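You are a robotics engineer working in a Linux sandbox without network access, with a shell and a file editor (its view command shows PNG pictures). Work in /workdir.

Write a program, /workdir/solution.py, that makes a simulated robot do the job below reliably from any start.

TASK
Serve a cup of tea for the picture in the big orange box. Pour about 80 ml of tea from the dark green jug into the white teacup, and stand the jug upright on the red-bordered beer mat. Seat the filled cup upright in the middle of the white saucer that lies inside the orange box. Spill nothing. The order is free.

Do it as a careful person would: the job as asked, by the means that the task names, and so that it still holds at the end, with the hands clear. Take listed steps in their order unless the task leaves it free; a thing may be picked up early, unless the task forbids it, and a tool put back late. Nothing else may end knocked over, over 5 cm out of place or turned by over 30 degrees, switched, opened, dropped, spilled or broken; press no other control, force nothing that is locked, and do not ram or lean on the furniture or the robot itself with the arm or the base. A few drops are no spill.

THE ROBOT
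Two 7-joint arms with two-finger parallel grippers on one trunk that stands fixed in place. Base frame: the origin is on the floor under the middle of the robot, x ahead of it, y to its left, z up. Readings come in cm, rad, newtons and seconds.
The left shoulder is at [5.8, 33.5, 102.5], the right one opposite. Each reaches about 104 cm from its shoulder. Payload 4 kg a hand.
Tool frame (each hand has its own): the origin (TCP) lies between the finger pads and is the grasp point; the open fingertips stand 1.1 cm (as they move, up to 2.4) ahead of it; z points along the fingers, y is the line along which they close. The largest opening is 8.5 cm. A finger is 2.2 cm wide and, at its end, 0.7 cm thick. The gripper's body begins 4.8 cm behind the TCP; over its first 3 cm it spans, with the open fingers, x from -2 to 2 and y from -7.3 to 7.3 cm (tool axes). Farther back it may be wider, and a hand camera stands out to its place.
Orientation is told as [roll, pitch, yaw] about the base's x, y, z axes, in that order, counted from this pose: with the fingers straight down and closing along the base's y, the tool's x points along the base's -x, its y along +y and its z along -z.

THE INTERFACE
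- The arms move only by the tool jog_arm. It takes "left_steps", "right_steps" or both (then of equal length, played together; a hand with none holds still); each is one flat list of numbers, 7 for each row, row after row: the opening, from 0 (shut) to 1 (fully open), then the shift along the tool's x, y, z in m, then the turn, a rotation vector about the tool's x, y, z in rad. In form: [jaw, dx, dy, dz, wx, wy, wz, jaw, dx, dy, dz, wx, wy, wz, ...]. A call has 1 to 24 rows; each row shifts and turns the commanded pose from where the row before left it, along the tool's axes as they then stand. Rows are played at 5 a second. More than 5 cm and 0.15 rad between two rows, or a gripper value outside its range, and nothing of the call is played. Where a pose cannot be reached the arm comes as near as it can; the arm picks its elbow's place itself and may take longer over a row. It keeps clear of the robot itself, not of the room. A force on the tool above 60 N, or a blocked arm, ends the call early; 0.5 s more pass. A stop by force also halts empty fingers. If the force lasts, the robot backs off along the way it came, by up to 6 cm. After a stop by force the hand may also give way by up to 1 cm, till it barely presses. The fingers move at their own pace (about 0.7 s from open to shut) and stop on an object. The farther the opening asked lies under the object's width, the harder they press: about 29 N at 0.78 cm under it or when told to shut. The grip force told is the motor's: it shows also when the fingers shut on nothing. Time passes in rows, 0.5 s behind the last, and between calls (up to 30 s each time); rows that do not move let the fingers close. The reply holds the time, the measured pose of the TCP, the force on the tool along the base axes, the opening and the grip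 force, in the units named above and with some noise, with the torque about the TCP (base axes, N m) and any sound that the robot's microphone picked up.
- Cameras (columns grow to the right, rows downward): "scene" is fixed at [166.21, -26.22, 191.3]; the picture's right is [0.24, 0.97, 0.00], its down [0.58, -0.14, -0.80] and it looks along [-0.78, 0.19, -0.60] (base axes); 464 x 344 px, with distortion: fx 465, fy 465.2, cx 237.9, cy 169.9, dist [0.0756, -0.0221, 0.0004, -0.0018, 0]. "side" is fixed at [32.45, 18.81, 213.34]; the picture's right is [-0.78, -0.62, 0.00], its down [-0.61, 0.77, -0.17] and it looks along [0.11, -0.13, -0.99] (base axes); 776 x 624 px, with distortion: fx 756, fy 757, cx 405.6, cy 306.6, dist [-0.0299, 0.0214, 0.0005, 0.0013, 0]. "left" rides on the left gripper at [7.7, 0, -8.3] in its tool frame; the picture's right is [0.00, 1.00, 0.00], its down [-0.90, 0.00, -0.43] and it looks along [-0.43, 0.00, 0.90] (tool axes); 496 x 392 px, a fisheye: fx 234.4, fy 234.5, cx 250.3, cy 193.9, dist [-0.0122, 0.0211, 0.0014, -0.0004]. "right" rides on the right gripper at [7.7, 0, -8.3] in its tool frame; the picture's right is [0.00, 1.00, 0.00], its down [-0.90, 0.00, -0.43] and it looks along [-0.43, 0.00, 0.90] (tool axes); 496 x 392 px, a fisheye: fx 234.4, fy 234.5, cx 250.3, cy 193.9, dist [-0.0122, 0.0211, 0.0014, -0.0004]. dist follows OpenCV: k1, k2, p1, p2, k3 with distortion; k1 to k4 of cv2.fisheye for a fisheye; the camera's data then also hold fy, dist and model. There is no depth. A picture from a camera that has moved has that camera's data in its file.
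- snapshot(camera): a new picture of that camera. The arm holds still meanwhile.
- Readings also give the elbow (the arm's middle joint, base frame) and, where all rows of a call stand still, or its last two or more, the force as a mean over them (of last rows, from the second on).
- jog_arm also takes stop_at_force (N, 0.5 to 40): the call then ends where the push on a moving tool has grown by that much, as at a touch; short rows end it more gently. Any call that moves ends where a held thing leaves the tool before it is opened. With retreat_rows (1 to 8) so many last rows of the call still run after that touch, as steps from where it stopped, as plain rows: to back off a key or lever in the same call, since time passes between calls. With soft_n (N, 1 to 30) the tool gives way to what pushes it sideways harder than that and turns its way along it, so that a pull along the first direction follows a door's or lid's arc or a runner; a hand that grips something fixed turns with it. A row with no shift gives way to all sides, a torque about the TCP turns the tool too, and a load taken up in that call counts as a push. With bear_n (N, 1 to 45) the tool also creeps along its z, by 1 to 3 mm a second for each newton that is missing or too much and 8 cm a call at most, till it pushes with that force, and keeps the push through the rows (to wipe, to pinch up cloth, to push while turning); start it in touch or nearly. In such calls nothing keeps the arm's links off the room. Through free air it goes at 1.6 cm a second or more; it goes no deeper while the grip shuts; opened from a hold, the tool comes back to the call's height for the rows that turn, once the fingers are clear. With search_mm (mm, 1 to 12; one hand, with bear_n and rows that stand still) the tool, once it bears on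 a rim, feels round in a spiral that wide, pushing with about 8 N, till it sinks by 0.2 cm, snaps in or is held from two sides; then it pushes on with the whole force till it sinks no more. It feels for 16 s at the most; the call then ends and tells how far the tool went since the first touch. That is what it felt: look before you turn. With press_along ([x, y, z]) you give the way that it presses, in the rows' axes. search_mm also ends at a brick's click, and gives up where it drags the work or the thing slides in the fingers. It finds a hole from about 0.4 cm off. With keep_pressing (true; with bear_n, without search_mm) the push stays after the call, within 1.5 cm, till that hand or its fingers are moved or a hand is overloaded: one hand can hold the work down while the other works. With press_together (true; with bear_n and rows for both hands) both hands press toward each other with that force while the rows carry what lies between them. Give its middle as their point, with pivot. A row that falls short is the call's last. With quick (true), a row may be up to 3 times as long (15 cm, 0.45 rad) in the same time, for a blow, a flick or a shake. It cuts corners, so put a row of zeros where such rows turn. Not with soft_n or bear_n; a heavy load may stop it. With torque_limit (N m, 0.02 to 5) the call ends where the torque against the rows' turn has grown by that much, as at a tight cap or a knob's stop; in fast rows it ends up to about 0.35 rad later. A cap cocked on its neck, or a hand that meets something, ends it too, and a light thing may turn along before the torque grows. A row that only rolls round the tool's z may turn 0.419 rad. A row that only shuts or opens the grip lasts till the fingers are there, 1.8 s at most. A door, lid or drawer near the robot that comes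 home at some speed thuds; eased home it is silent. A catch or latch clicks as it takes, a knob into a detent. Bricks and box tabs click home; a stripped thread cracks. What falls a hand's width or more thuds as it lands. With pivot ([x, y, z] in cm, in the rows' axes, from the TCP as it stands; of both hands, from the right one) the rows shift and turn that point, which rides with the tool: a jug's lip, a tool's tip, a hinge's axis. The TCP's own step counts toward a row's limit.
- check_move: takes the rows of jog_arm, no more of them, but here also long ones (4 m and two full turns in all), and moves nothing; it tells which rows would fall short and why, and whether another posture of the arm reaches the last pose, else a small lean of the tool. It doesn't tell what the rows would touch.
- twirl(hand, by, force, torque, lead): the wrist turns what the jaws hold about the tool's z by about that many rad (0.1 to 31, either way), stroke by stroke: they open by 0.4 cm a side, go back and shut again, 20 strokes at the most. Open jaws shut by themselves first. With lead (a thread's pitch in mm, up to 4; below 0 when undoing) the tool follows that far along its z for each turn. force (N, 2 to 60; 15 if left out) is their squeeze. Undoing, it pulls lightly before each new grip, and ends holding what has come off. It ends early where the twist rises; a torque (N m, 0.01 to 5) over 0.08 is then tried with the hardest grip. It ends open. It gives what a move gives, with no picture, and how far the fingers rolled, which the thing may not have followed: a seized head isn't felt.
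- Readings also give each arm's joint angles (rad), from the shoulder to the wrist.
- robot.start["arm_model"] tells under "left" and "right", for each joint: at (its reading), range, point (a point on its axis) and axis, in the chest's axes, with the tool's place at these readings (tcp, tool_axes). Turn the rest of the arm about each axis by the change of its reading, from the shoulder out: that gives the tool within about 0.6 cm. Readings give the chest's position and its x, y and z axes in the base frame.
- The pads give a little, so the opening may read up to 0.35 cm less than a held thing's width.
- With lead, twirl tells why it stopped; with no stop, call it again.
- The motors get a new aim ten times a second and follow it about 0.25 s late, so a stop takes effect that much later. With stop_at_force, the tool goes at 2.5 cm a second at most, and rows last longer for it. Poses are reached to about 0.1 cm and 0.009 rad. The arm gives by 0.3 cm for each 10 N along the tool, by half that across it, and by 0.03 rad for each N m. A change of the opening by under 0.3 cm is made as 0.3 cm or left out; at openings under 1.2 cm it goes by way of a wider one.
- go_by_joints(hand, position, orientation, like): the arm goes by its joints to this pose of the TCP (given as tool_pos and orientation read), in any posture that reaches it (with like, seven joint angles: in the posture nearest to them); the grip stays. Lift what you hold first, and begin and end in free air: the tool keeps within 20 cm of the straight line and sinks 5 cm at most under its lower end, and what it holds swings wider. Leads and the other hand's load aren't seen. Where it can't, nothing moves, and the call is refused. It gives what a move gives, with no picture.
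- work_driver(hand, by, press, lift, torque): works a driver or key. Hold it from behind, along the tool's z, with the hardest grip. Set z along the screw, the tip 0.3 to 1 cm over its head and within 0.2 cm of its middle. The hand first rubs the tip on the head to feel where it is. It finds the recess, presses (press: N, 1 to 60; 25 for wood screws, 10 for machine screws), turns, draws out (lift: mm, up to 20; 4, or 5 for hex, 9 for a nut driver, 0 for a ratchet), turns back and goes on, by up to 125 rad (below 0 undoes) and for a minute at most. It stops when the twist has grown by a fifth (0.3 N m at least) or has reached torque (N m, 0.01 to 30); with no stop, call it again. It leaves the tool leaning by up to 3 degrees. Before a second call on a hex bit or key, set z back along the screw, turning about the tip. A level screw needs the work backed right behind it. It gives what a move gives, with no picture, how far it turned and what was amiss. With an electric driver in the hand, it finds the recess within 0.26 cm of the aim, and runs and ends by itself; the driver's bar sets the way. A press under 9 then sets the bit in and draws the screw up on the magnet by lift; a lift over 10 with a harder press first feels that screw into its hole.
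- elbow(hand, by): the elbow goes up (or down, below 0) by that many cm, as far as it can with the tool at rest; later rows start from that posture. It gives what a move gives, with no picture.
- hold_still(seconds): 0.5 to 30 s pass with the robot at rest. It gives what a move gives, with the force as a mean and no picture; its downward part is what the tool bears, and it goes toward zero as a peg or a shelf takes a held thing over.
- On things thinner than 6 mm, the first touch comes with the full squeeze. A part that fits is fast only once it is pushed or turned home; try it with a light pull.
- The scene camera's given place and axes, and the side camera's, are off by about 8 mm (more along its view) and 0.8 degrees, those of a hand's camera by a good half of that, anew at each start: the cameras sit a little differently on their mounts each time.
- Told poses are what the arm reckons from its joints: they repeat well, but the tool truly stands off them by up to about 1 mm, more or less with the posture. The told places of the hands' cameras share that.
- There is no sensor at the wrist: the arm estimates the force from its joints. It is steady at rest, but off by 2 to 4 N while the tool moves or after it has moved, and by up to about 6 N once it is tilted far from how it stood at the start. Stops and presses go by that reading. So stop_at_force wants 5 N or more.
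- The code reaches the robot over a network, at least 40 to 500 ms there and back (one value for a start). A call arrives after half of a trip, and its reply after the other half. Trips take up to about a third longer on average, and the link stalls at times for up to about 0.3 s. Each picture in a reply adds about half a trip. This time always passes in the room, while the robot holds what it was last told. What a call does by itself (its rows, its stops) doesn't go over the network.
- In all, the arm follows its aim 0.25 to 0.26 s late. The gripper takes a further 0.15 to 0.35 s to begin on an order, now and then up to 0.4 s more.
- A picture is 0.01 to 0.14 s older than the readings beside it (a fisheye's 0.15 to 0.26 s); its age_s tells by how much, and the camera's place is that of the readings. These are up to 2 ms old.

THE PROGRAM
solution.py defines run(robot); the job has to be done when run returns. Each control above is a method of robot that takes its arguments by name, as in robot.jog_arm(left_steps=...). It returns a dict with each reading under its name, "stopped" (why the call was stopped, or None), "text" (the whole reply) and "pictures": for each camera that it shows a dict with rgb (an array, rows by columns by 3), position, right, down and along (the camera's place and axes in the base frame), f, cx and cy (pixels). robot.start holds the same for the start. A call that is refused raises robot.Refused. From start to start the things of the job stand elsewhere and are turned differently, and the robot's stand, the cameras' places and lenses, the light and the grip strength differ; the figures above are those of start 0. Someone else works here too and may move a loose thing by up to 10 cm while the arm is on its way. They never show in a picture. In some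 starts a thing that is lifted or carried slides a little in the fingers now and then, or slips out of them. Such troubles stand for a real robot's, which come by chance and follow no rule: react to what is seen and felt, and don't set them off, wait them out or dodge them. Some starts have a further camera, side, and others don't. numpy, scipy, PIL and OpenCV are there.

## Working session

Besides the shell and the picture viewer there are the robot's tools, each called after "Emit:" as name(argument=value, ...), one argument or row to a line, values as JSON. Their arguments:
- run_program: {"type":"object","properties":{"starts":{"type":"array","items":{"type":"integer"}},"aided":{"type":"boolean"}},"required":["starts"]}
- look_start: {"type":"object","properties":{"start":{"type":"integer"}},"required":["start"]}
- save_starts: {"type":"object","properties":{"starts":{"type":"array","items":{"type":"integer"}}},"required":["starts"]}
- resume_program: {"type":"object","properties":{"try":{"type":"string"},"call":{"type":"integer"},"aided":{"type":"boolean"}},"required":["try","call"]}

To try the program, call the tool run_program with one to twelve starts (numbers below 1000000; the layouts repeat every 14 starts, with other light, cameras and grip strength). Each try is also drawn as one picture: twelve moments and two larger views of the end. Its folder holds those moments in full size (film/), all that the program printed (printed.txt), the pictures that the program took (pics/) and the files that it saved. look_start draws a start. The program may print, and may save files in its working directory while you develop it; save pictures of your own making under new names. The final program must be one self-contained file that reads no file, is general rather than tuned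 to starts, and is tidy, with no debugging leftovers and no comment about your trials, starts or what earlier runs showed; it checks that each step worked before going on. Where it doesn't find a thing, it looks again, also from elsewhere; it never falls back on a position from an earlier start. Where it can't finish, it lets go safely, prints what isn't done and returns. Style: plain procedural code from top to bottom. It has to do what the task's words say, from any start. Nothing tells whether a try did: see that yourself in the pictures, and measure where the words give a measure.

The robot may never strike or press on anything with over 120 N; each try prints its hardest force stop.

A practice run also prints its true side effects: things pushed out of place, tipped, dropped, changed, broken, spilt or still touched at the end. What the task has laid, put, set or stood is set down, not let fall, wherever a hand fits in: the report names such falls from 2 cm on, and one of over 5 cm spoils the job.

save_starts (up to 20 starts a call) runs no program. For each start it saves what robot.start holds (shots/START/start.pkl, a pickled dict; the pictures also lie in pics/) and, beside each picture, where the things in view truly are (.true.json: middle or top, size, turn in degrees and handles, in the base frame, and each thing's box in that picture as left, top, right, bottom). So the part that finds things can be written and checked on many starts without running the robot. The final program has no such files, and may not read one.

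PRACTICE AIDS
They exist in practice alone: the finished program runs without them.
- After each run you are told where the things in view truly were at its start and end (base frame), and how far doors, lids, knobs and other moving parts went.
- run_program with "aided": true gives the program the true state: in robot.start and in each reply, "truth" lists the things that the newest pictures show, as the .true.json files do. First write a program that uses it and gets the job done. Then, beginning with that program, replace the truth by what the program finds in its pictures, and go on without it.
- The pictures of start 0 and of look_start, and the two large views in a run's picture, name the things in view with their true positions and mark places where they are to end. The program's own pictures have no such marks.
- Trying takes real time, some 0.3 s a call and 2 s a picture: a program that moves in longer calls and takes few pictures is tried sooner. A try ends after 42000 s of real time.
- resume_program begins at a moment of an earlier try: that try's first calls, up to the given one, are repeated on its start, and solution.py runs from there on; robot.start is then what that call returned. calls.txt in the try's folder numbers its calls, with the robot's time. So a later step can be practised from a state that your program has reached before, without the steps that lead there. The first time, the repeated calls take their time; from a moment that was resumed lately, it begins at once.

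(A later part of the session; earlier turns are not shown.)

```bash
cd /workdir && ls && wc -l src/*.py && cat build.sh
```

```text
build.sh
devlib.py
devrun.py
dv.py
e1.py
e2.py
e3.py
e4.py
e5.py
e6.py
e7.py
g1.py
g2.py
kin.py
lib0.py
lv.py
lv2.py
mont.py
my
p1.py
p2.py
p3.py
p4.py
pics
runs
shots
show.py
solution.py
src
start0
tl.py
truth.py
v1.py
v10.py
v2.py
v3.py
v4.py
v5.py
v6.py
v7.py
v8.py
v9.py
  112 src/a_head.py
  160 src/b_arm.py
  415 src/c_plan.py
   84 src/d_move.py
  123 src/e_see.py
  147 src/f_find.py
  154 src/g_look.py
  194 src/h_job.py
 1389 total
#!/bin/sh
cd /workdir
python - "$@" <<'P'
import glob,sys
s='\n\n\n'.join(open(f).read().strip('\n') for f in sorted(glob.glob('src/[a-y]_*.py')))+'\n'
if 'final' not in sys.argv: s+=open('devrun.py').read()
open('solution.py','w').write(s);compile(s,'solution.py','exec');print(s.count('\n'),'lines')
P
```

```bash
cd /workdir && cat src/a_head.py src/b_arm.py
```

```text
"""Pour 80 ml of tea, stand the jug on the beer mat and seat the cup on the saucer in the box.

Lengths are in cm and angles in rad, in the robot's base frame. A pose is a 4 x 4 matrix.
A thing's own frame has its origin under the middle of its foot and its x axis toward its handle.
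"""
import itertools

import cv2
import numpy as np
from scipy.optimize import least_squares
from scipy.sparse.csgraph import dijkstra
from scipy.spatial.transform import Rotation

WANTED_ML, ENOUGH_ML = 80.0, 73.0

# The counter and the box. The box's frame: origin on the counter under the middle of the
# opening that faces the robot, x into the box, y to the left. The box narrows to the back.
COUNTER_Z = 94.0
BOX_DEPTH, BOX_HALF, BOX_BACK_HALF, BOX_WALL = 43.3, 28.4, 20.0, 1.2
BOX_UNDERSIDE, BOX_FLOOR, BOX_TOP = 5.0, 6.4, 44.9

# The things. Profiles give the radius at heights over the foot.
CUP_HEIGHT, CUP_RADIUS = 6.2, 4.05
ML_PER_CM, EMPTY_LEVEL = 40.0, 0.5
JUG_HEIGHT, JUG_RADIUS = 8.6, 3.65
JUG_LIP = np.array([-3.8, 0.0, 8.55])
MAT_SIDE, MAT_HEIGHT = 9.4, 0.2
SAUCER_RADIUS, SAUCER_HEIGHT, SAUCER_WELL = 7.4, 2.4, 0.8

HANDS = ("left", "right")
FINGERS_DOWN = np.diag([-1.0, 1.0, -1.0, 1.0])
CARRY_HEIGHT = 1.5
CHANCE = np.random.default_rng(0)


class Trouble(Exception):
    """A step did not work; the job goes on from a new look if it can."""


# ---------------------------------------------------------------- poses

def shift(x=0.0, y=0.0, z=0.0):
    x, y, z = np.broadcast_arrays(x, y, z)
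    pose = np.tile(np.eye(4), x.shape + (1, 1))
    pose[..., 0, 3], pose[..., 1, 3], pose[..., 2, 3] = x, y, z
    return pose


def spin(axis, angle):
    """Turn about the x, y or z axis (0, 1 or 2)."""
    pose = np.tile(np.eye(4), np.shape(angle) + (1, 1))
    i, j = (axis + 1) % 3, (axis + 2) % 3
    pose[..., i, i] = pose[..., j, j] = np.cos(angle)
    pose[..., j, i], pose[..., i, j] = np.sin(angle), -np.sin(angle)
    return pose


def upright(x, y, z, yaw):
    return shift(x, y, z) @ spin(2, yaw)


def small_motion(six):
    """Pose from a shift and a rotation vector."""
    six = np.asarray(six, float)
    pose = shift(*np.moveaxis(six[..., :3], -1, 0))
    pose[..., :3, :3] = Rotation.from_rotvec(six[..., 3:]).as_matrix()
    return pose


def apply(pose, points):
    return points @ np.swapaxes(pose[..., :3, :3], -1, -2) + pose[..., None, :3, 3]


def rotation_vector(turn):
    axis = np.stack([turn[..., 2, 1] - turn[..., 1, 2], turn[..., 0, 2] - turn[..., 2, 0],
                     turn[..., 1, 0] - turn[..., 0, 1]], -1) / 2
    sine = np.linalg.norm(axis, axis=-1, keepdims=True)
    cosine = (turn[..., 0, 0] + turn[..., 1, 1] + turn[..., 2, 2] - 1)[..., None] / 2
    return axis * np.arctan2(sine, cosine) / np.maximum(sine, 1e-12)


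def yaw_of(pose):
    return np.arctan2(pose[..., 1, 0], pose[..., 0, 0])


def tilt_of(pose):
    return np.arccos(np.clip(pose[..., 2, 2], -1, 1))


def wrap(angle):
    return (angle + np.pi) % (2 * np.pi) - np.pi


def apart(a, b):
    """Level distance between two poses."""
    return np.linalg.norm(a[..., :2, 3] - b[..., :2, 3], axis=-1)


def leaning_hand(heading, lean):
    """Tool axes with the fingers leaning from straight down toward heading, the camera on top."""
    return spin(2, heading) @ spin(1, -lean) @ spin(2, np.pi) @ FINGERS_DOWN


def between(a, b, step=1.5, turn=0.06):
    """Poses on the straight way from a (left out) to b."""
    vector = Rotation.from_matrix(a[:3, :3].T @ b[:3, :3]).as_rotvec()
    way = b[:3, 3] - a[:3, 3]
    count = int(max(1, np.ceil(np.linalg.norm(way) / step), np.ceil(np.linalg.norm(vector) / turn)))
    return np.array([shift(*way * k) @ a @ small_motion([0, 0, 0, *vector * k])
                     for k in np.arange(1, count + 1) / count])


# ---------------------------------------------------------------- the arms and the room

# Balls (x, y, z, radius) that cover the hand in its tool frame, and the things in theirs.
HAND_BALLS = np.array(
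    [(0, 0, -7.3, 2.6), (0, 0, -10.5, 4.2), (0, 0, -15, 4.4), (0, 0, -20, 4.4), (0, 0, -25.5, 4.6),
     (8.3, 0, -9.6, 2.5), (5.6, 2.6, -16, 3.2), (5.6, -2.6, -16, 3.2)]
    + [(0, side * y, z, r) for side in (1, -1)
       for y, z, r in ((4.6, 0.3, 1.3), (4.9, -1.7, 1.4), (5.5, -3.8, 1.9), (5.2, -6.8, 2.4))])
BALLS = {
    "jug": np.array([(0, 0, 2.6, 3.9), (0, 0, 5.0, 3.6), (0, 0, 7.2, 3.4), (-3.0, 0, 8.2, 1.0), (4.8, 0, 6.5, 2.0)]),
    "cup": np.array([(0, 0, 1.6, 4.3), (0, 0, 4.6, 4.4), (5.5, 0, 3.6, 2.1)]),
}
# Balls along the arm: from which joint to which, how far between them, radius.
ARM_BALLS = np.array([(1, 3, 0.0, 6.8), (1, 3, 0.2, 6.4), (1, 3, 0.4, 6.0), (1, 3, 0.6, 6.2), (1, 3, 0.8, 6.6),
                      (1, 3, 1.0, 7.0), (3, 5, 0.25, 5.6), (3, 5, 0.5, 4.8), (3, 5, 0.75, 5.0), (3, 5, 1.0, 5.8)])
# The trunk's post and head, in the chest's frame.
TRUNK_BALLS = np.array([(-8, 0, z, 5.0) for z in range(-10, 42, 8)] + [(-7, y, 46, 8.0) for y in (-4, 4)])


def read_arm(start, hand):
    model = start["arm_model"][hand]
    chest = shift(*start["chest position"])
    chest[:3, :3] = np.transpose(start["chest axes"])
    points = apply(chest, np.array(model["point"]))
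    axes = np.array(model["axis"]) @ chest[:3, :3].T
    axes /= np.linalg.norm(axes, axis=1, keepdims=True)
    twists = np.zeros((7, 4, 4))
    for twist, axis, point in zip(twists, axes, points):
        twist[:3, :3] = np.cross(np.eye(3), axis)
        twist[:3, 3] = np.cross(point, axis)
    tool = shift(*model["tcp"])
    tool[:3, :3] = Rotation.from_matrix(np.transpose(model["tool_axes"])).as_matrix()
    low, high = np.transpose(model["range"])
    low[3] = 0.2  # a straight elbow is no place to work from
    return {"at": np.array(model["at"]), "low": low, "high": high, "points": points, "axes": axes,
            "twists": twists, "tool": chest @ tool,
            "trunk": np.c_[apply(chest, TRUNK_BALLS[:, :3]), TRUNK_BALLS[:, 3]]}


def forward(arm, joints):
    """Tool poses, and the joints' points and axes, for rows of joint angles."""
    frame = np.tile(np.eye(4), (len(joints), 1, 1))
    points, axes = np.empty((2, len(joints), 7, 3))
    for i, twist in enumerate(arm["twists"]):
        points[:, i] = frame[:, :3, :3] @ arm["points"][i] + frame[:, :3, 3]
        axes[:, i] = frame[:, :3, :3] @ arm["axes"][i]
        angle = (joints[:, i] - arm["at"][i])[:, None, None]
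        frame = frame @ (np.eye(4) + np.sin(angle) * twist + (1 - np.cos(angle)) * (twist @ twist))
    return frame @ arm["tool"], points, axes


def joint_step(arm, joints, goal, damping=1e-4):
    """The least change of the joints toward the goal poses, which is how the arm itself moves."""
    tool, points, axes = forward(arm, joints)
    error = np.c_[(goal[..., :3, 3] - tool[:, :3, 3]) / 100,
                  rotation_vector(goal[..., :3, :3] @ np.swapaxes(tool[:, :3, :3], 1, 2))]
    rates = np.concatenate([np.cross(axes, tool[:, None, :3, 3] - points) / 100, axes], 2)
    normal = np.swapaxes(rates, 1, 2) @ rates + damping * np.eye(6)
    return (rates @ np.linalg.solve(normal, error[..., None]))[..., 0]


def miss(tool, goal):
    turn = rotation_vector(goal[..., :3, :3] @ np.swapaxes(tool[..., :3, :3], -1, -2))
    return np.linalg.norm(goal[..., :3, 3] - tool[..., :3, 3], axis=-1) + 20 * np.linalg.norm(turn, axis=-1)


def postures(arm, goals, now, tries=12):
    """Postures that reach the goal poses: the goals' numbers and the joint angles."""
    which = np.repeat(np.arange(len(goals)), tries)
    offset = goals[which, :2, 3] - arm["points"][1, :2]
    scatter = np.resize([1, 1, 2.5], (len(which), 1)) * [0.4, 0.3, 0.7, 0.2, 0.8, 0.4, 1.2]
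    joints = CHANCE.normal([0, 0.3, 0, 1.4, 0, 1.2, 0], scatter)
    joints[:, 0] += np.arctan2(offset[:, 1], offset[:, 0]) * np.sign(arm["axes"][0, 2])
    joints[::tries] = now
    for damping in [1e-2] * 14 + [1e-4] * 10:
        joints = joints + np.clip(joint_step(arm, joints, goals[which], damping), -0.5, 0.5)
        joints = np.clip(wrap(joints), arm["low"] + 0.08, arm["high"] - 0.08)
    good = miss(forward(arm, joints)[0], goals[which]) < 0.1
    return which[good], joints[good]


def link_centres(points):
    first, last = ARM_BALLS[:, 0].astype(int), ARM_BALLS[:, 1].astype(int)
    return points[:, first] + (points[:, last] - points[:, first]) * ARM_BALLS[:, 2, None]


def gap_to_balls(balls, centres):
    square = (centres ** 2).sum(-1)[..., None] - 2 * centres @ balls[:, :3].T + (balls[:, :3] ** 2).sum(-1)
    return (np.sqrt(np.maximum(square, 0)) - balls[:, 3]).min(-1)


def gap_to_box(box, centres, walls_only=False):
    x, y, z = np.moveaxis(apply(np.linalg.inv(box), centres), -1, 0)
    y = np.abs(y) + np.clip(x / BOX_DEPTH, 0, 1) * (BOX_HALF - BOX_BACK_HALF)
    z = BOX_TOP / 2 if walls_only else z
    outside = np.hypot(np.maximum(y - BOX_HALF, 0), np.maximum(z - BOX_TOP, 0))
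    inside = np.minimum(BOX_HALF - BOX_WALL - y, np.minimum(BOX_TOP - BOX_WALL - z, z - BOX_FLOOR + 1.5))
    return np.hypot(np.maximum(np.maximum(outside, inside), 0), np.maximum(np.maximum(-x, x - BOX_DEPTH), 0))


def line_of_sight(world, eyes, points):
    """How far the lines from the eyes to the points keep off the box."""
    line = eyes[..., None, :] + (points - eyes)[..., None, :] * np.linspace(0, 1, 30)[:, None]
    return gap_to_box(world["box"], line).min(-1)


def gap_to_thing(name, pose, centres):
    radius, height, handle = {"jug": (JUG_RADIUS + 0.2, JUG_HEIGHT, 6.7), "cup": (CUP_RADIUS, CUP_HEIGHT, 7.4),
                              "saucer": (SAUCER_RADIUS, SAUCER_HEIGHT, 1.0)}[name]
    x, y, z = np.moveaxis(apply(np.linalg.inv(pose), centres), -1, 0)
    level = np.minimum(np.hypot(x, y) - radius, np.hypot(x - np.clip(x, 0, handle - 0.5), y) - 0.5)
    return np.hypot(np.maximum(level, 0), np.maximum(z - height, 0))


def rest_of_robot(world, hand):
    """Balls that cover the trunk, and the other arm unless that is going to make way."""
    other = HANDS[1 - HANDS.index(hand)]
    tool, points, _ = forward(world["arms"][other], world["joints"][other][None])
    links = np.c_[link_centres(points)[0], ARM_BALLS[:, 3]]
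    if world.get("other_makes_way"):
        return np.r_[world["arms"][hand]["trunk"], links[:3]]
    return np.r_[world["arms"][hand]["trunk"], links, np.c_[apply(tool[0], HAND_BALLS[:, :3]), HAND_BALLS[:, 3]]]


def hand_room(world, tool, touching=None, held=None):
    """Spare room (good above 0) round the hand, and round the thing `touching` if it is held at those poses."""
    centres, radii = apply(tool, HAND_BALLS[:, :3]), HAND_BALLS[:, 3]
    room = np.minimum(gap_to_box(world["box"], centres) - radii - 2.0, 4 * (centres[..., 2] - radii - COUNTER_Z - 0.6))
    others = [name for name in ("jug", "cup", "saucer") if name != touching and name in world]
    for name in others:
        room = np.minimum(room, 4 * (gap_to_thing(name, world[name], centres) - radii - 0.7))
    room = room.min(-1)
    if held is not None:
        centres, radii = apply(held, BALLS[touching][:, :3]), BALLS[touching][:, 3]
        room = np.minimum(room, 3 * (gap_to_box(world["box"], centres, True) - radii - 1.5).min(-1))
        for name in set(others) - {"saucer"}:
            gap = (gap_to_thing(name, world[name], centres) - radii).min(-1)
            room = np.minimum(room, np.where(tilt_of(held) > 0.1, 20 * gap, 5 * (gap - 0.8)))
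    return room


def arm_room(world, hand, joints):
    """Spare room (good above 0) round the arm's links and in its joints' ranges; also the tool poses."""
    arm = world["arms"][hand]
    tool, points, _ = forward(arm, joints)
    links, radii = link_centres(points)[:, 1:], ARM_BALLS[1:, 3]
    room = np.minimum(gap_to_box(world["box"], links) - 2.5, links[..., 2] - COUNTER_Z - 4)
    for name in ("jug", "cup"):
        if name in world:
            room = np.minimum(room, gap_to_thing(name, world[name], links[:, 5:]).min(1, keepdims=True) - 2)
    loaded = np.r_[HAND_BALLS, [(0, 0, 0, 5.0)]]
    fingers = apply(tool, loaded[:, :3])
    robot = rest_of_robot(world, hand)
    room = (np.minimum(room, gap_to_balls(robot, links) - 4) - radii).min(1)
    room = np.minimum(room, (gap_to_balls(robot, fingers) - loaded[:, 3] - 3).min(1))
    for own in (points[:, 0], points[:, 1], (points[:, 1] + points[:, 2]) / 2, points[:, 2]):
        room = np.minimum(room, (np.linalg.norm(fingers - own[:, None], axis=2) - loaded[:, 3] - 8).min(1))
    return np.minimum(room, 20 * (np.minimum(joints - arm["low"], arm["high"] - joints).min(1) - 0.04)), tool
```

```bash
cd /workdir && cat src/c_plan.py
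```

```text
# ---------------------------------------------------------------- planning
# A station of a carried thing is (x, y, z, yaw, tip): where its foot would stand if it were not
# tipped, and how far it is tipped about the jug's lip. Plans are a dict of arrays, a row for each.

STAND_OFF = 10.0
CLEAR_HEIGHT = 11.0
PLENTY = 4.0
# The lip while pouring: at each tip, how far it is short of the cup's middle and over its rim.
POUR_TIP = np.radians([0, 15, 30, 50, 70, 86])
POUR_SHORT = [5.6, 3.6, 2.0, 1.6, 1.5, 1.5]
POUR_OVER = [3.85, 4.3, 4.0, 2.9, 2.2, 2.0]
ML_PER_RAD = 230.0
# The cup's way from beside the box into it, in the box's frame.
ROUND_THE_EDGE = np.array([(1.0, 11), (-7.8, 4), (-7.8, -5), (-1.0, -14)]) + [0, BOX_HALF]
SERVE_HEIGHT = BOX_FLOOR + SAUCER_HEIGHT + CARRY_HEIGHT


def station_of(pose):
    return np.array([*pose[:3, 3], yaw_of(pose), 0.0])


def pose_at(station):
    x, y, z, yaw, tip = np.moveaxis(station, -1, 0)
    return upright(x, y, z, yaw) @ shift(*JUG_LIP) @ spin(1, -tip) @ shift(*-JUG_LIP)


def stations(x, y, z, yaw, tip=0.0):
    return np.stack(np.broadcast_arrays(x, y, z, yaw, tip), -1)


def pour_station(cup, yaw, tip):
    back = np.interp(tip, POUR_TIP, POUR_SHORT) - JUG_LIP[0]
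    height = cup[2, 3] + CUP_HEIGHT + np.interp(tip, POUR_TIP, POUR_OVER) - JUG_LIP[2]
    return stations(cup[0, 3] + back * np.cos(yaw), cup[1, 3] + back * np.sin(yaw), height, yaw, tip)


def grasps(name, use):
    """Tool poses in the thing's frame, and what each costs. The fingers keep off handle and spout."""
    if name == "cup":
        choices = [(heading, lean, 3.9, 0.3 + 0.008 * lean, abs(lean - 50) / 50) for lean in (15, 32, 46, 58)
                   for heading in range(-180, 180, 15) if abs(heading) <= 75 or abs(heading) >= 135]
    else:
        choices = [(180 + off, lean, height, 0.0, abs(off) / 40 + abs(lean - 33) / 20)
                   for lean, height in ((27, 5.4), (33, 5.6), (38, 5.9)) for off in (-24, -12, 0, 12, 24)]
        if use != "pour":
            choices += [(180 + off, 12, 5.4, 0.0, 0.5) for off in (-30, 0, 30)]
            choices += [(off, lean, 5.6 - lean / 50, 0.0, 0.5) for lean in (10, 30, 50, 65) for off in range(-45, 46, 15)]
    heading, lean, height, back, cost = np.transpose(choices)
    return shift(z=height) @ leaning_hand(np.radians(heading), np.radians(lean)) @ shift(z=-back), cost


def rows_of(plans, rows):
    return {key: value[rows] for key, value in plans.items()}


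def merit(plans):
    return plans["room"] - plans["cost"]


def best_of(plans, count):
    """The best plans, but no more than a few of those that differ only in the arm's posture."""
    plans = rows_of(plans, np.argsort(-merit(plans)))
    kind = np.c_[plans["grasp"][:, :3, 2], plans["way"][:, -1]].round(2)
    seen, rank = {}, []
    for key in map(tuple, kind):
        seen[key] = seen.get(key, 0) + 1
        rank.append(seen[key])
    return rows_of(plans, np.argsort(np.array(rank) * 1.0 - merit(plans))[:count])


def follow(world, hand, plans, tools, touching, held=False):
    """Move each plan's arm through its row of tool poses; keep the plans that have room all the way."""
    things = tools @ np.linalg.inv(plans["grasp"])[:, None] if held else None
    plans = dict(plans, room=np.minimum(plans["room"], hand_room(world, tools, touching, things).min(1)),
                 row=np.arange(len(tools)))
    for step in range(tools.shape[1]):
        plans = rows_of(plans, plans["room"] > world["margin"])
        goal, joints = tools[plans["row"], step], plans["joints"]
        for _ in range(2):
            joints = joints + joint_step(world["arms"][hand], joints, goal)
        room, tool = arm_room(world, hand, joints)
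        jump = np.abs(joints - plans["joints"]).max(1)
        plans["room"] = np.minimum(np.minimum(plans["room"], room), np.minimum(12 - 20 * jump, 10 - 20 * miss(tool, goal)))
        plans["joints"] = joints
    del plans["row"]
    return rows_of(plans, plans["room"] > world["margin"])


def spread(way, step=3.0, turn=0.16):
    """Stations in small steps along rows of ways, the first station left out."""
    parts = []
    for k in range(way.shape[1] - 1):
        leg = way[:, k + 1] - way[:, k]
        size = np.maximum(np.linalg.norm(leg[:, :3], axis=1) / step, np.abs(leg[:, 3:]).max(1) / turn)
        count = int(np.ceil(size.max(initial=1)))
        parts.append(way[:, k, None] + leg[:, None] * (np.arange(1, count + 1) / count)[:, None])
    return np.concatenate(parts, 1)


def carry_on(world, hand, name, plans, way):
    """Lengthen each plan by its row of further stations."""
    tools = pose_at(spread(np.concatenate([plans["way"][:, -1:], way], 1))) @ plans["grasp"][:, None]
    return follow(world, hand, dict(plans, way=np.concatenate([plans["way"], way], 1)), tools, name, True)


def carry_low(world, hand, name, plans, goal):
    """Lengthen each plan by a level way to its goal station, round whatever stands between."""
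    here = plans["way"][:, -1]
    across = (goal - here)[:, [1, 0]] * [1, -1]
    across /= np.linalg.norm(across, axis=1, keepdims=True) + 1e-6
    best, via = np.full(len(here), -np.inf), (here + goal) / 2
    for aside in (0, 6, -6, 12, -12, 19, -19):
        rows = np.flatnonzero(best < PLENTY - abs(aside) / 6)
        trial = (here + goal)[rows] / 2 + np.pad(aside * across[rows], ((0, 0), (0, 3)))
        things = pose_at(spread(np.stack([here[rows], trial, goal[rows]], 1), 4.0, 0.4))
        room = hand_room(world, things @ plans["grasp"][rows, None], name, things).min(1)
        off_counter = np.maximum(-apply(np.linalg.inv(world["box"]), trial[:, :3])[:, 0], 0)
        score = np.minimum(room, PLENTY) - abs(aside) / 6 - off_counter / 3 - 100 * (room < world["margin"])
        via[rows[score > best[rows]]] = trial[score > best[rows]]
        best[rows] = np.maximum(best[rows], score)
    length = np.linalg.norm((via - here)[:, :2], axis=1) + np.linalg.norm((goal - via)[:, :2], axis=1)
    plans = dict(plans, cost=plans["cost"] + length / 60 + np.abs(goal - here)[:, 3] / 4)
    return carry_on(world, hand, name, rows_of(plans, best > -50), np.stack([via, goal], 1)[best > -50])


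def with_turns(plans, step=0.3, count=12):
    """Each plan once for every yaw that the thing may be turned to, and those yaws."""
    turns = np.arange(-count, count + 1) * step
    plans = rows_of(plans, np.repeat(np.arange(len(plans["room"])), len(turns)))
    return plans, plans["way"][:, -1, 3] + np.resize(turns, len(plans["room"]))


def backing_off(tools):
    """Rows of poses in which the hand draws back along its fingers, then rises over the height of the things."""
    back = tools[:, None] @ shift(z=-np.linspace(0, STAND_OFF, 5)[1:])
    rise = np.maximum(COUNTER_Z + CLEAR_HEIGHT + 2.5 - back[:, -1:, 2, 3], 0)
    return np.concatenate([back, shift(z=rise * [0.5, 1.0]) @ back[:, -1:]], 1)


def plan_pick(world, hand, name, use):
    """Ways to take the thing and lift it a little; "first" is the posture at the stand-off."""
    choices, cost = grasps(name, use)
    tools = world[name] @ choices
    which, joints = postures(world["arms"][hand], tools, world["joints"][hand])
    plans = {"grasp": choices[which], "cost": cost[which], "joints": joints, "taking": joints,
             "room": np.full(len(which), PLENTY), "way": np.tile(station_of(world[name]), (len(which), 1, 1))}
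    plans = follow(world, hand, plans, backing_off(tools[which]), name)
    plans["first"], plans["joints"] = plans["joints"], plans.pop("taking")
    plans["cost"] = plans["cost"] + np.abs(plans["first"] - world["joints"][hand]).max(1) / 8
    return carry_on(world, hand, name, plans, plans["way"] + [0, 0, CARRY_HEIGHT, 0, 0])


def plan_from_hand(world, hand, name, grasp):
    """The one plan that begins with the thing as it is held now."""
    here = station_of(world["tool"][hand] @ np.linalg.inv(grasp))
    return {"grasp": grasp[None], "cost": np.zeros(1), "joints": world["joints"][hand][None],
            "room": np.full(1, PLENTY), "way": here[None, None]}


def plan_pour(world, hand, plans):
    """Go on to the cup, tip the jug over it as far as may be needed, and right it again."""
    plans, yaw = with_turns(plans)
    plans = best_of(carry_low(world, hand, "jug", plans, pour_station(world["cup"], yaw, 0.0)), 400)
    plans["righted"] = plans["joints"]
    plans = carry_on(world, hand, "jug", plans, pour_station(world["cup"], plans["way"][:, -1, 3, None], POUR_TIP[1:]))
    plans["joints"], plans["way"] = plans.pop("righted"), plans["way"][:, :1 - len(POUR_TIP)]
    return plans


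def plan_release(world, hand, name, plans, z):
    """Go on down to that height, let go and back off."""
    down = plans["way"][:, -1:].copy()
    down[..., 2] = z
    plans = carry_on(world, hand, name, plans, down)
    return follow(world, hand, plans, backing_off(pose_at(plans["way"][:, -1]) @ plans["grasp"]), name)


def plan_put(world, hand, name, plans, place):
    """Go on to a place (x, y, z) on the counter and stand the thing there, turned any way."""
    plans, yaw = with_turns(plans)
    plans = carry_low(world, hand, name, plans, stations(place[0], place[1], place[2] + CARRY_HEIGHT, yaw))
    return plan_release(world, hand, name, plans, place[2])


def plan_seat(world, hand, plans, seat, corners=()):
    """Go on by these corners to the seat, turning the cup on each leg as needed, and let go there."""
    for corner in [*corners, seat[:2]]:
        plans, yaw = with_turns(best_of(plans, 100), 0.3, 2)
        plans["cost"] = plans["cost"] + np.abs(yaw - plans["way"][:, -1, 3]) / 3
        plans = carry_on(world, hand, "cup", plans, stations(*corner, COUNTER_Z + SERVE_HEIGHT, yaw)[:, None])
    return plan_release(world, hand, "cup", plans, seat[2])


def levelled(arm, paths, grasp, places=None):
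    """The postures near these paths in which the held thing stands upright, at those places if any are given."""
    joints, grasp = paths.reshape(-1, 7), grasp.repeat(paths.shape[1], 0)
    for _ in range(2 if places is None else 6):
        thing = forward(arm, joints)[0] @ np.linalg.inv(grasp)
        goal = upright(*(thing[:, :3, 3] if places is None else places.reshape(-1, 3)).T, yaw_of(thing)) @ grasp
        joints = joints + np.clip(joint_step(arm, joints, goal, 3e-3), -0.4, 0.4)
    return joints.reshape(paths.shape)


def path_room(world, hand, paths, grasp):
    """Spare room along paths of the joints on which the cup is carried upright."""
    joints = (paths[:, :-1, None] + np.diff(paths, axis=1)[:, :, None] * [[1 / 3], [2 / 3], [1]]).reshape(-1, 7)
    room, tool = arm_room(world, hand, joints)
    cup = tool @ np.linalg.inv(grasp).repeat(len(joints) // len(paths), 0)
    room = np.minimum(room, hand_room(world, tool, "cup", cup))
    room = np.minimum(room, np.minimum(5 - 25 * tilt_of(cup), cup[:, 2, 3] - COUNTER_Z - SERVE_HEIGHT + 2))
    places = cup[:, :3, 3].reshape(len(paths), -1, 3)
    strides = np.linalg.norm(np.diff(places, axis=1, prepend=places[:, :1]), axis=2)
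    return np.minimum(room.reshape(len(paths), -1), 14 - 2 * strides)


def plan_detour(world, hand, plans, seat, side):
    """Go on to the seat by the joints, past the robot's own body. Straight paths are bent till one has room."""
    if not len(plans["room"]):
        return plans
    arm, count = world["arms"][hand], 400
    kinds, kind = np.unique(plans["grasp"], axis=0, return_inverse=True)
    over = stations(*seat[:2], COUNTER_Z + SERVE_HEIGHT, CHANCE.uniform(-np.pi, np.pi, 600))
    which, joints = postures(arm, pose_at(over) @ kinds[np.arange(600) % len(kinds)], world["joints"][hand], 4)
    ends = {"grasp": kinds[which % len(kinds)], "kind": which % len(kinds), "joints": joints, "over": joints,
            "way": over[which, None], "room": np.full(len(which), PLENTY)}
    ends = plan_release(world, hand, "cup", ends, seat[2])
    first, last = np.nonzero(kind.reshape(-1, 1) == ends["kind"])
    length = np.linalg.norm(plans["joints"][first] - ends["over"][last], axis=1)
    pairs = np.argsort(length * CHANCE.uniform(1, 2, len(length)))[:count]
    plans, ends = rows_of(plans, first[pairs]), rows_of(ends, last[pairs])
    if not len(pairs):
        return plans
    part = np.linspace(0, 1, 11)[:, None]
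    plans.update(path=plans["joints"][:, None] + (ends["over"] - plans["joints"])[:, None] * part,
                 way=np.concatenate([plans["way"], ends["way"]], 1), room=np.minimum(plans["room"], ends["room"]),
                 cost=plans["cost"] + 3, rating=np.full(len(pairs), -np.inf), least=np.zeros(len(pairs)))
    here, edge = plans["way"][0, -3, :3], apply(world["box"], np.array([[-9.0, side * BOX_HALF, SERVE_HEIGHT]]))[0]
    there = ends["way"][0, 0, :3]
    bulge = edge - (here + there) / 2 + CHANCE.uniform(0, 30, (len(pairs), 1, 1)) * [0, 0, 1]
    places = here + (there - here) * part + 4 * part * (1 - part) * bulge
    plans["path"][:, 1:-1] = levelled(arm, plans["path"], plans["grasp"], places)[:, 1:-1]
    for turn in range(64):
        size = (len(plans["room"]), 1, 1)
        window = np.exp(-((part - CHANCE.uniform(0, 1, size)) / CHANCE.uniform(0.1, 0.5, size)) ** 2)
        trial = plans["path"] + window * CHANCE.normal(size=size[:2] + (7,)) * CHANCE.uniform(0.02, 0.3, size)
        trial[:, 1:-1] = levelled(arm, 0.8 * trial[:, 1:-1] + 0.1 * (trial[:, :-2] + trial[:, 2:]), plans["grasp"])
        trial[:, ::10] = plans["path"][:, ::10]
        room = path_room(world, hand, trial, plans["grasp"])
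        rating = np.minimum(room - 2, 0).sum(1) + room.min(1) - np.square(np.diff(trial, axis=1)).sum((1, 2))
        better = rating > plans["rating"]
        for key, value in (("path", trial), ("rating", rating), ("least", room.min(1))):
            plans[key][better] = value[better]
        if turn % 8 == 7:
            plans = rows_of(plans, np.resize(np.argsort(-plans["rating"])[:max(count >> 2 + turn // 8, 4)], 160))
    plans["room"] = np.minimum(plans["room"], plans["least"])
    return rows_of(plans, plans["room"] > world["margin"])


def plan_serve(world, hand, plans, seat):
    """Go on round the box's front edge, low if there is room for that, and seat the cup."""
    if not len(plans["room"]):
        return plans
    here = plans["way"][0, -1]
    x, y, z = apply(np.linalg.inv(world["box"]), here[None, :3])[0]
    corners = apply(world["box"], np.c_[ROUND_THE_EDGE * [1, np.sign(y)], np.zeros(4)])[:, :2]
    if x > 0 and abs(y) > BOX_HALF and z < SERVE_HEIGHT:
        turned, yaw = with_turns(best_of(plans, 60), 0.3, 9)
        turned = carry_low(world, hand, "cup", turned, stations(*corners[0], here[2], yaw))
        served = plan_seat(world, hand, turned, seat, corners)
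    else:
        ahead = (ROUND_THE_EDGE[:, 1] < abs(y) - 1) & (x < 0)
        served = plan_seat(world, hand, plans, seat, [here[:2], *corners[ahead]])
    if len(served["room"]):
        return served
    raised = plans["way"][:, -1:].copy()
    raised[..., 2] = max(here[2], COUNTER_Z + SERVE_HEIGHT)
    return plan_detour(world, hand, carry_on(world, hand, "cup", plans, raised), seat, np.sign(y))


def goal_of(world, job):
    """Where (x, y, z) the foot of the job's thing is to stand."""
    if job["onto"] is None:
        return job["place"]
    return world[job["onto"]][:3, 3] + [0, 0, MAT_HEIGHT if job["onto"] == "mat" else SAUCER_WELL]


def plan_job(world, hand, job, plans):
    """Go on from the lifted thing to the end of the job."""
    if job["use"] == "serve":
        return plan_serve(world, hand, plans, goal_of(world, job))
    plans = best_of(plans, 60)
    if job["use"] == "pour":
        plans = best_of(plan_pour(world, hand, plans), 40)
    return plan_put(world, hand, job["thing"], plans, goal_of(world, job))


def choose(plans):
    """The best of the plans, or None."""
    return rows_of(plans, np.argmax(merit(plans))) if len(plans["room"]) else None


def next_goal(world):
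    """What is to be done next, or None."""
    if world["ml"] < ENOUGH_ML:
        return {"thing": "jug", "use": "pour", "onto": "mat"}
    if apart(world["jug"], world["mat"]) > 1.3:
        return {"thing": "jug", "use": "move", "onto": "mat"}
    if apart(world["cup"], world["saucer"]) > 0.7:
        return {"thing": "cup", "use": "serve", "onto": "saucer"}
    return None


def with_hand(world, job):
    """The job with the hand that does it best and that hand's plan, or None."""
    found = []
    for hand in HANDS:
        plan = choose(plan_job(world, hand, job, plan_pick(world, hand, job["thing"], job["use"])))
        found += [dict(job, hand=hand, plan=plan)] if plan else []
    return max(found, key=lambda option: merit(option["plan"]), default=None)


def direct_job(world):
    """A job that meets the next goal. If the hand that pours cannot reach the mat, it puts the jug back."""
    goal = next_goal(world)
    job = with_hand(world, goal)
    if job is None and goal["use"] == "pour":
        return with_hand(world, dict(goal, onto=None, place=world["jug"][:3, 3]))
    return job


def rearrangements(world):
    """Jobs that stand the cup or the jug on a free spot near by, the nearest spots first."""
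    side = np.sign((np.linalg.inv(world["box"]) @ world["jug"])[1, 3])
    spots = world["box"] @ shift(*(np.array(list(itertools.product((4, 12, 20), range(40, 73, 8)))) * [1, side]).T)
    picks = {(name, hand): best_of(plan_pick(world, hand, name, "move"), 30) for name in ("cup", "jug") for hand in HANDS}
    options = [(apart(spot, world[name]) + 8 * (name == "jug"), name, spot) for name, other in (("cup", "jug"), ("jug", "cup"))
               for spot in spots if min(apart(spot, world[other]) - 3, apart(spot, world["mat"])) > 11]
    for _, name, spot in sorted(options, key=lambda option: option[0]):
        job = {"thing": name, "use": "move", "onto": None, "place": spot[:3, 3]}
        for hand in HANDS:
            plans = plan_put(world, hand, name, picks[name, hand], job["place"])
            for _ in range(1 if name == "cup" else 4):
                plan = choose(plans)
                if plan:
                    yield dict(job, hand=hand, plan=plan)
                    plans = rows_of(plans, np.abs(wrap(plans["way"][:, -1, 3] - plan["way"][-1, 3])) > 0.8)


def next_job(world):
    """The job to do now: straight for the next goal, else one that makes that possible, else None."""
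    for margin in (0.7, 0.0):
        world = dict(world, margin=margin, other_makes_way=True)
        job = direct_job(world)
        if job:
            return job
        for job in rearrangements(world):
            if direct_job({**world, job["thing"]: pose_at(job["plan"]["way"][-1])}):
                return job
    return None


def plan_vantage(world, hand, target, leans, distance):
    """Postures from which the hand's camera sees the target past the box, and how good each is."""
    heading, lean = (np.radians(values.ravel()) for values in np.meshgrid(np.arange(0, 360, 20), leans))
    tools = shift(*target) @ leaning_hand(heading, lean) @ shift(z=-distance)
    clear = np.flatnonzero(line_of_sight(world, (tools @ world["seat"][hand])[:, :3, 3], target + [0, 0, 4]) > 4)
    which, joints = postures(world["arms"][hand], tools[clear], world["joints"][hand])
    room, tool = arm_room(world, hand, joints)
    room = np.minimum(room, hand_room(world, tool))
    cost = np.abs(joints - world["joints"][hand]).max(1) / 2 + 4 * np.abs(lean[clear][which] - np.radians(leans[0]))
    return joints[room > 1.5], (np.minimum(room, 5) - cost)[room > 1.5]


def joint_route(world, hand, goal):
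    """Postures through which the empty hand gets to the goal posture in straight lines of its joints."""
    arm, start = world["arms"][hand], world["joints"][hand]

    def room_at(joints):
        room, tool = arm_room(world, hand, joints)
        lowest = (apply(tool, HAND_BALLS[:, :3])[..., 2] - HAND_BALLS[:, 3]).min(1)
        return np.minimum(np.minimum(room, hand_room(world, tool) / 2 - 1.0), lowest - COUNTER_Z - CLEAR_HEIGHT + 1)

    def is_clear(a, b):
        part = np.linspace(0, 1, int(np.abs(b - a).max() / 0.025) + 2)[:, None]
        joints = a + (b - a) * part
        needed = np.minimum(0.5, np.min([room - 0.3 + 5 * np.abs(joints - end).max(1) for end, room in ends], 0))
        return (room_at(joints) >= needed).all()

    ends = [(end, room_at(end[None])[0]) for end in (start, goal)]
    if is_clear(start, goal):
        return [goal]
    for count in (300, 1200):
        nodes = start + (goal - start) * CHANCE.uniform(-0.1, 1.1, (count, 1)).clip(0, 1)
        nodes = np.clip(nodes + CHANCE.normal(size=(count, 7)) * CHANCE.uniform(0.1, 0.9, (count, 1)),
                        arm["low"] + 0.15, arm["high"] - 0.15)
        nodes = np.r_[[start, goal], nodes[room_at(nodes) > 1.0][:count // 3]]
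        lengths = np.linalg.norm((nodes[:, None] - nodes) * [1.5, 1.5, 1, 1, 0.7, 0.7, 0.5], axis=2) ** 1.2 + 0.3
        clear = set()
        for _ in range(count * 2):
            before = dijkstra(lengths, indices=1, return_predecessors=True)[1]
            route = [0]
            while route[-1] > 1 or len(route) == 1:
                route.append(before[route[-1]])
            if route[-1] < 0:
                break
            for a, b in zip(route, route[1:]):
                if (a, b) not in clear and not is_clear(nodes[a], nodes[b]):
                    lengths[a, b] = lengths[b, a] = 0
                    break
                clear.add((a, b))
            else:
                return list(nodes[route[1:]])
    return None
```

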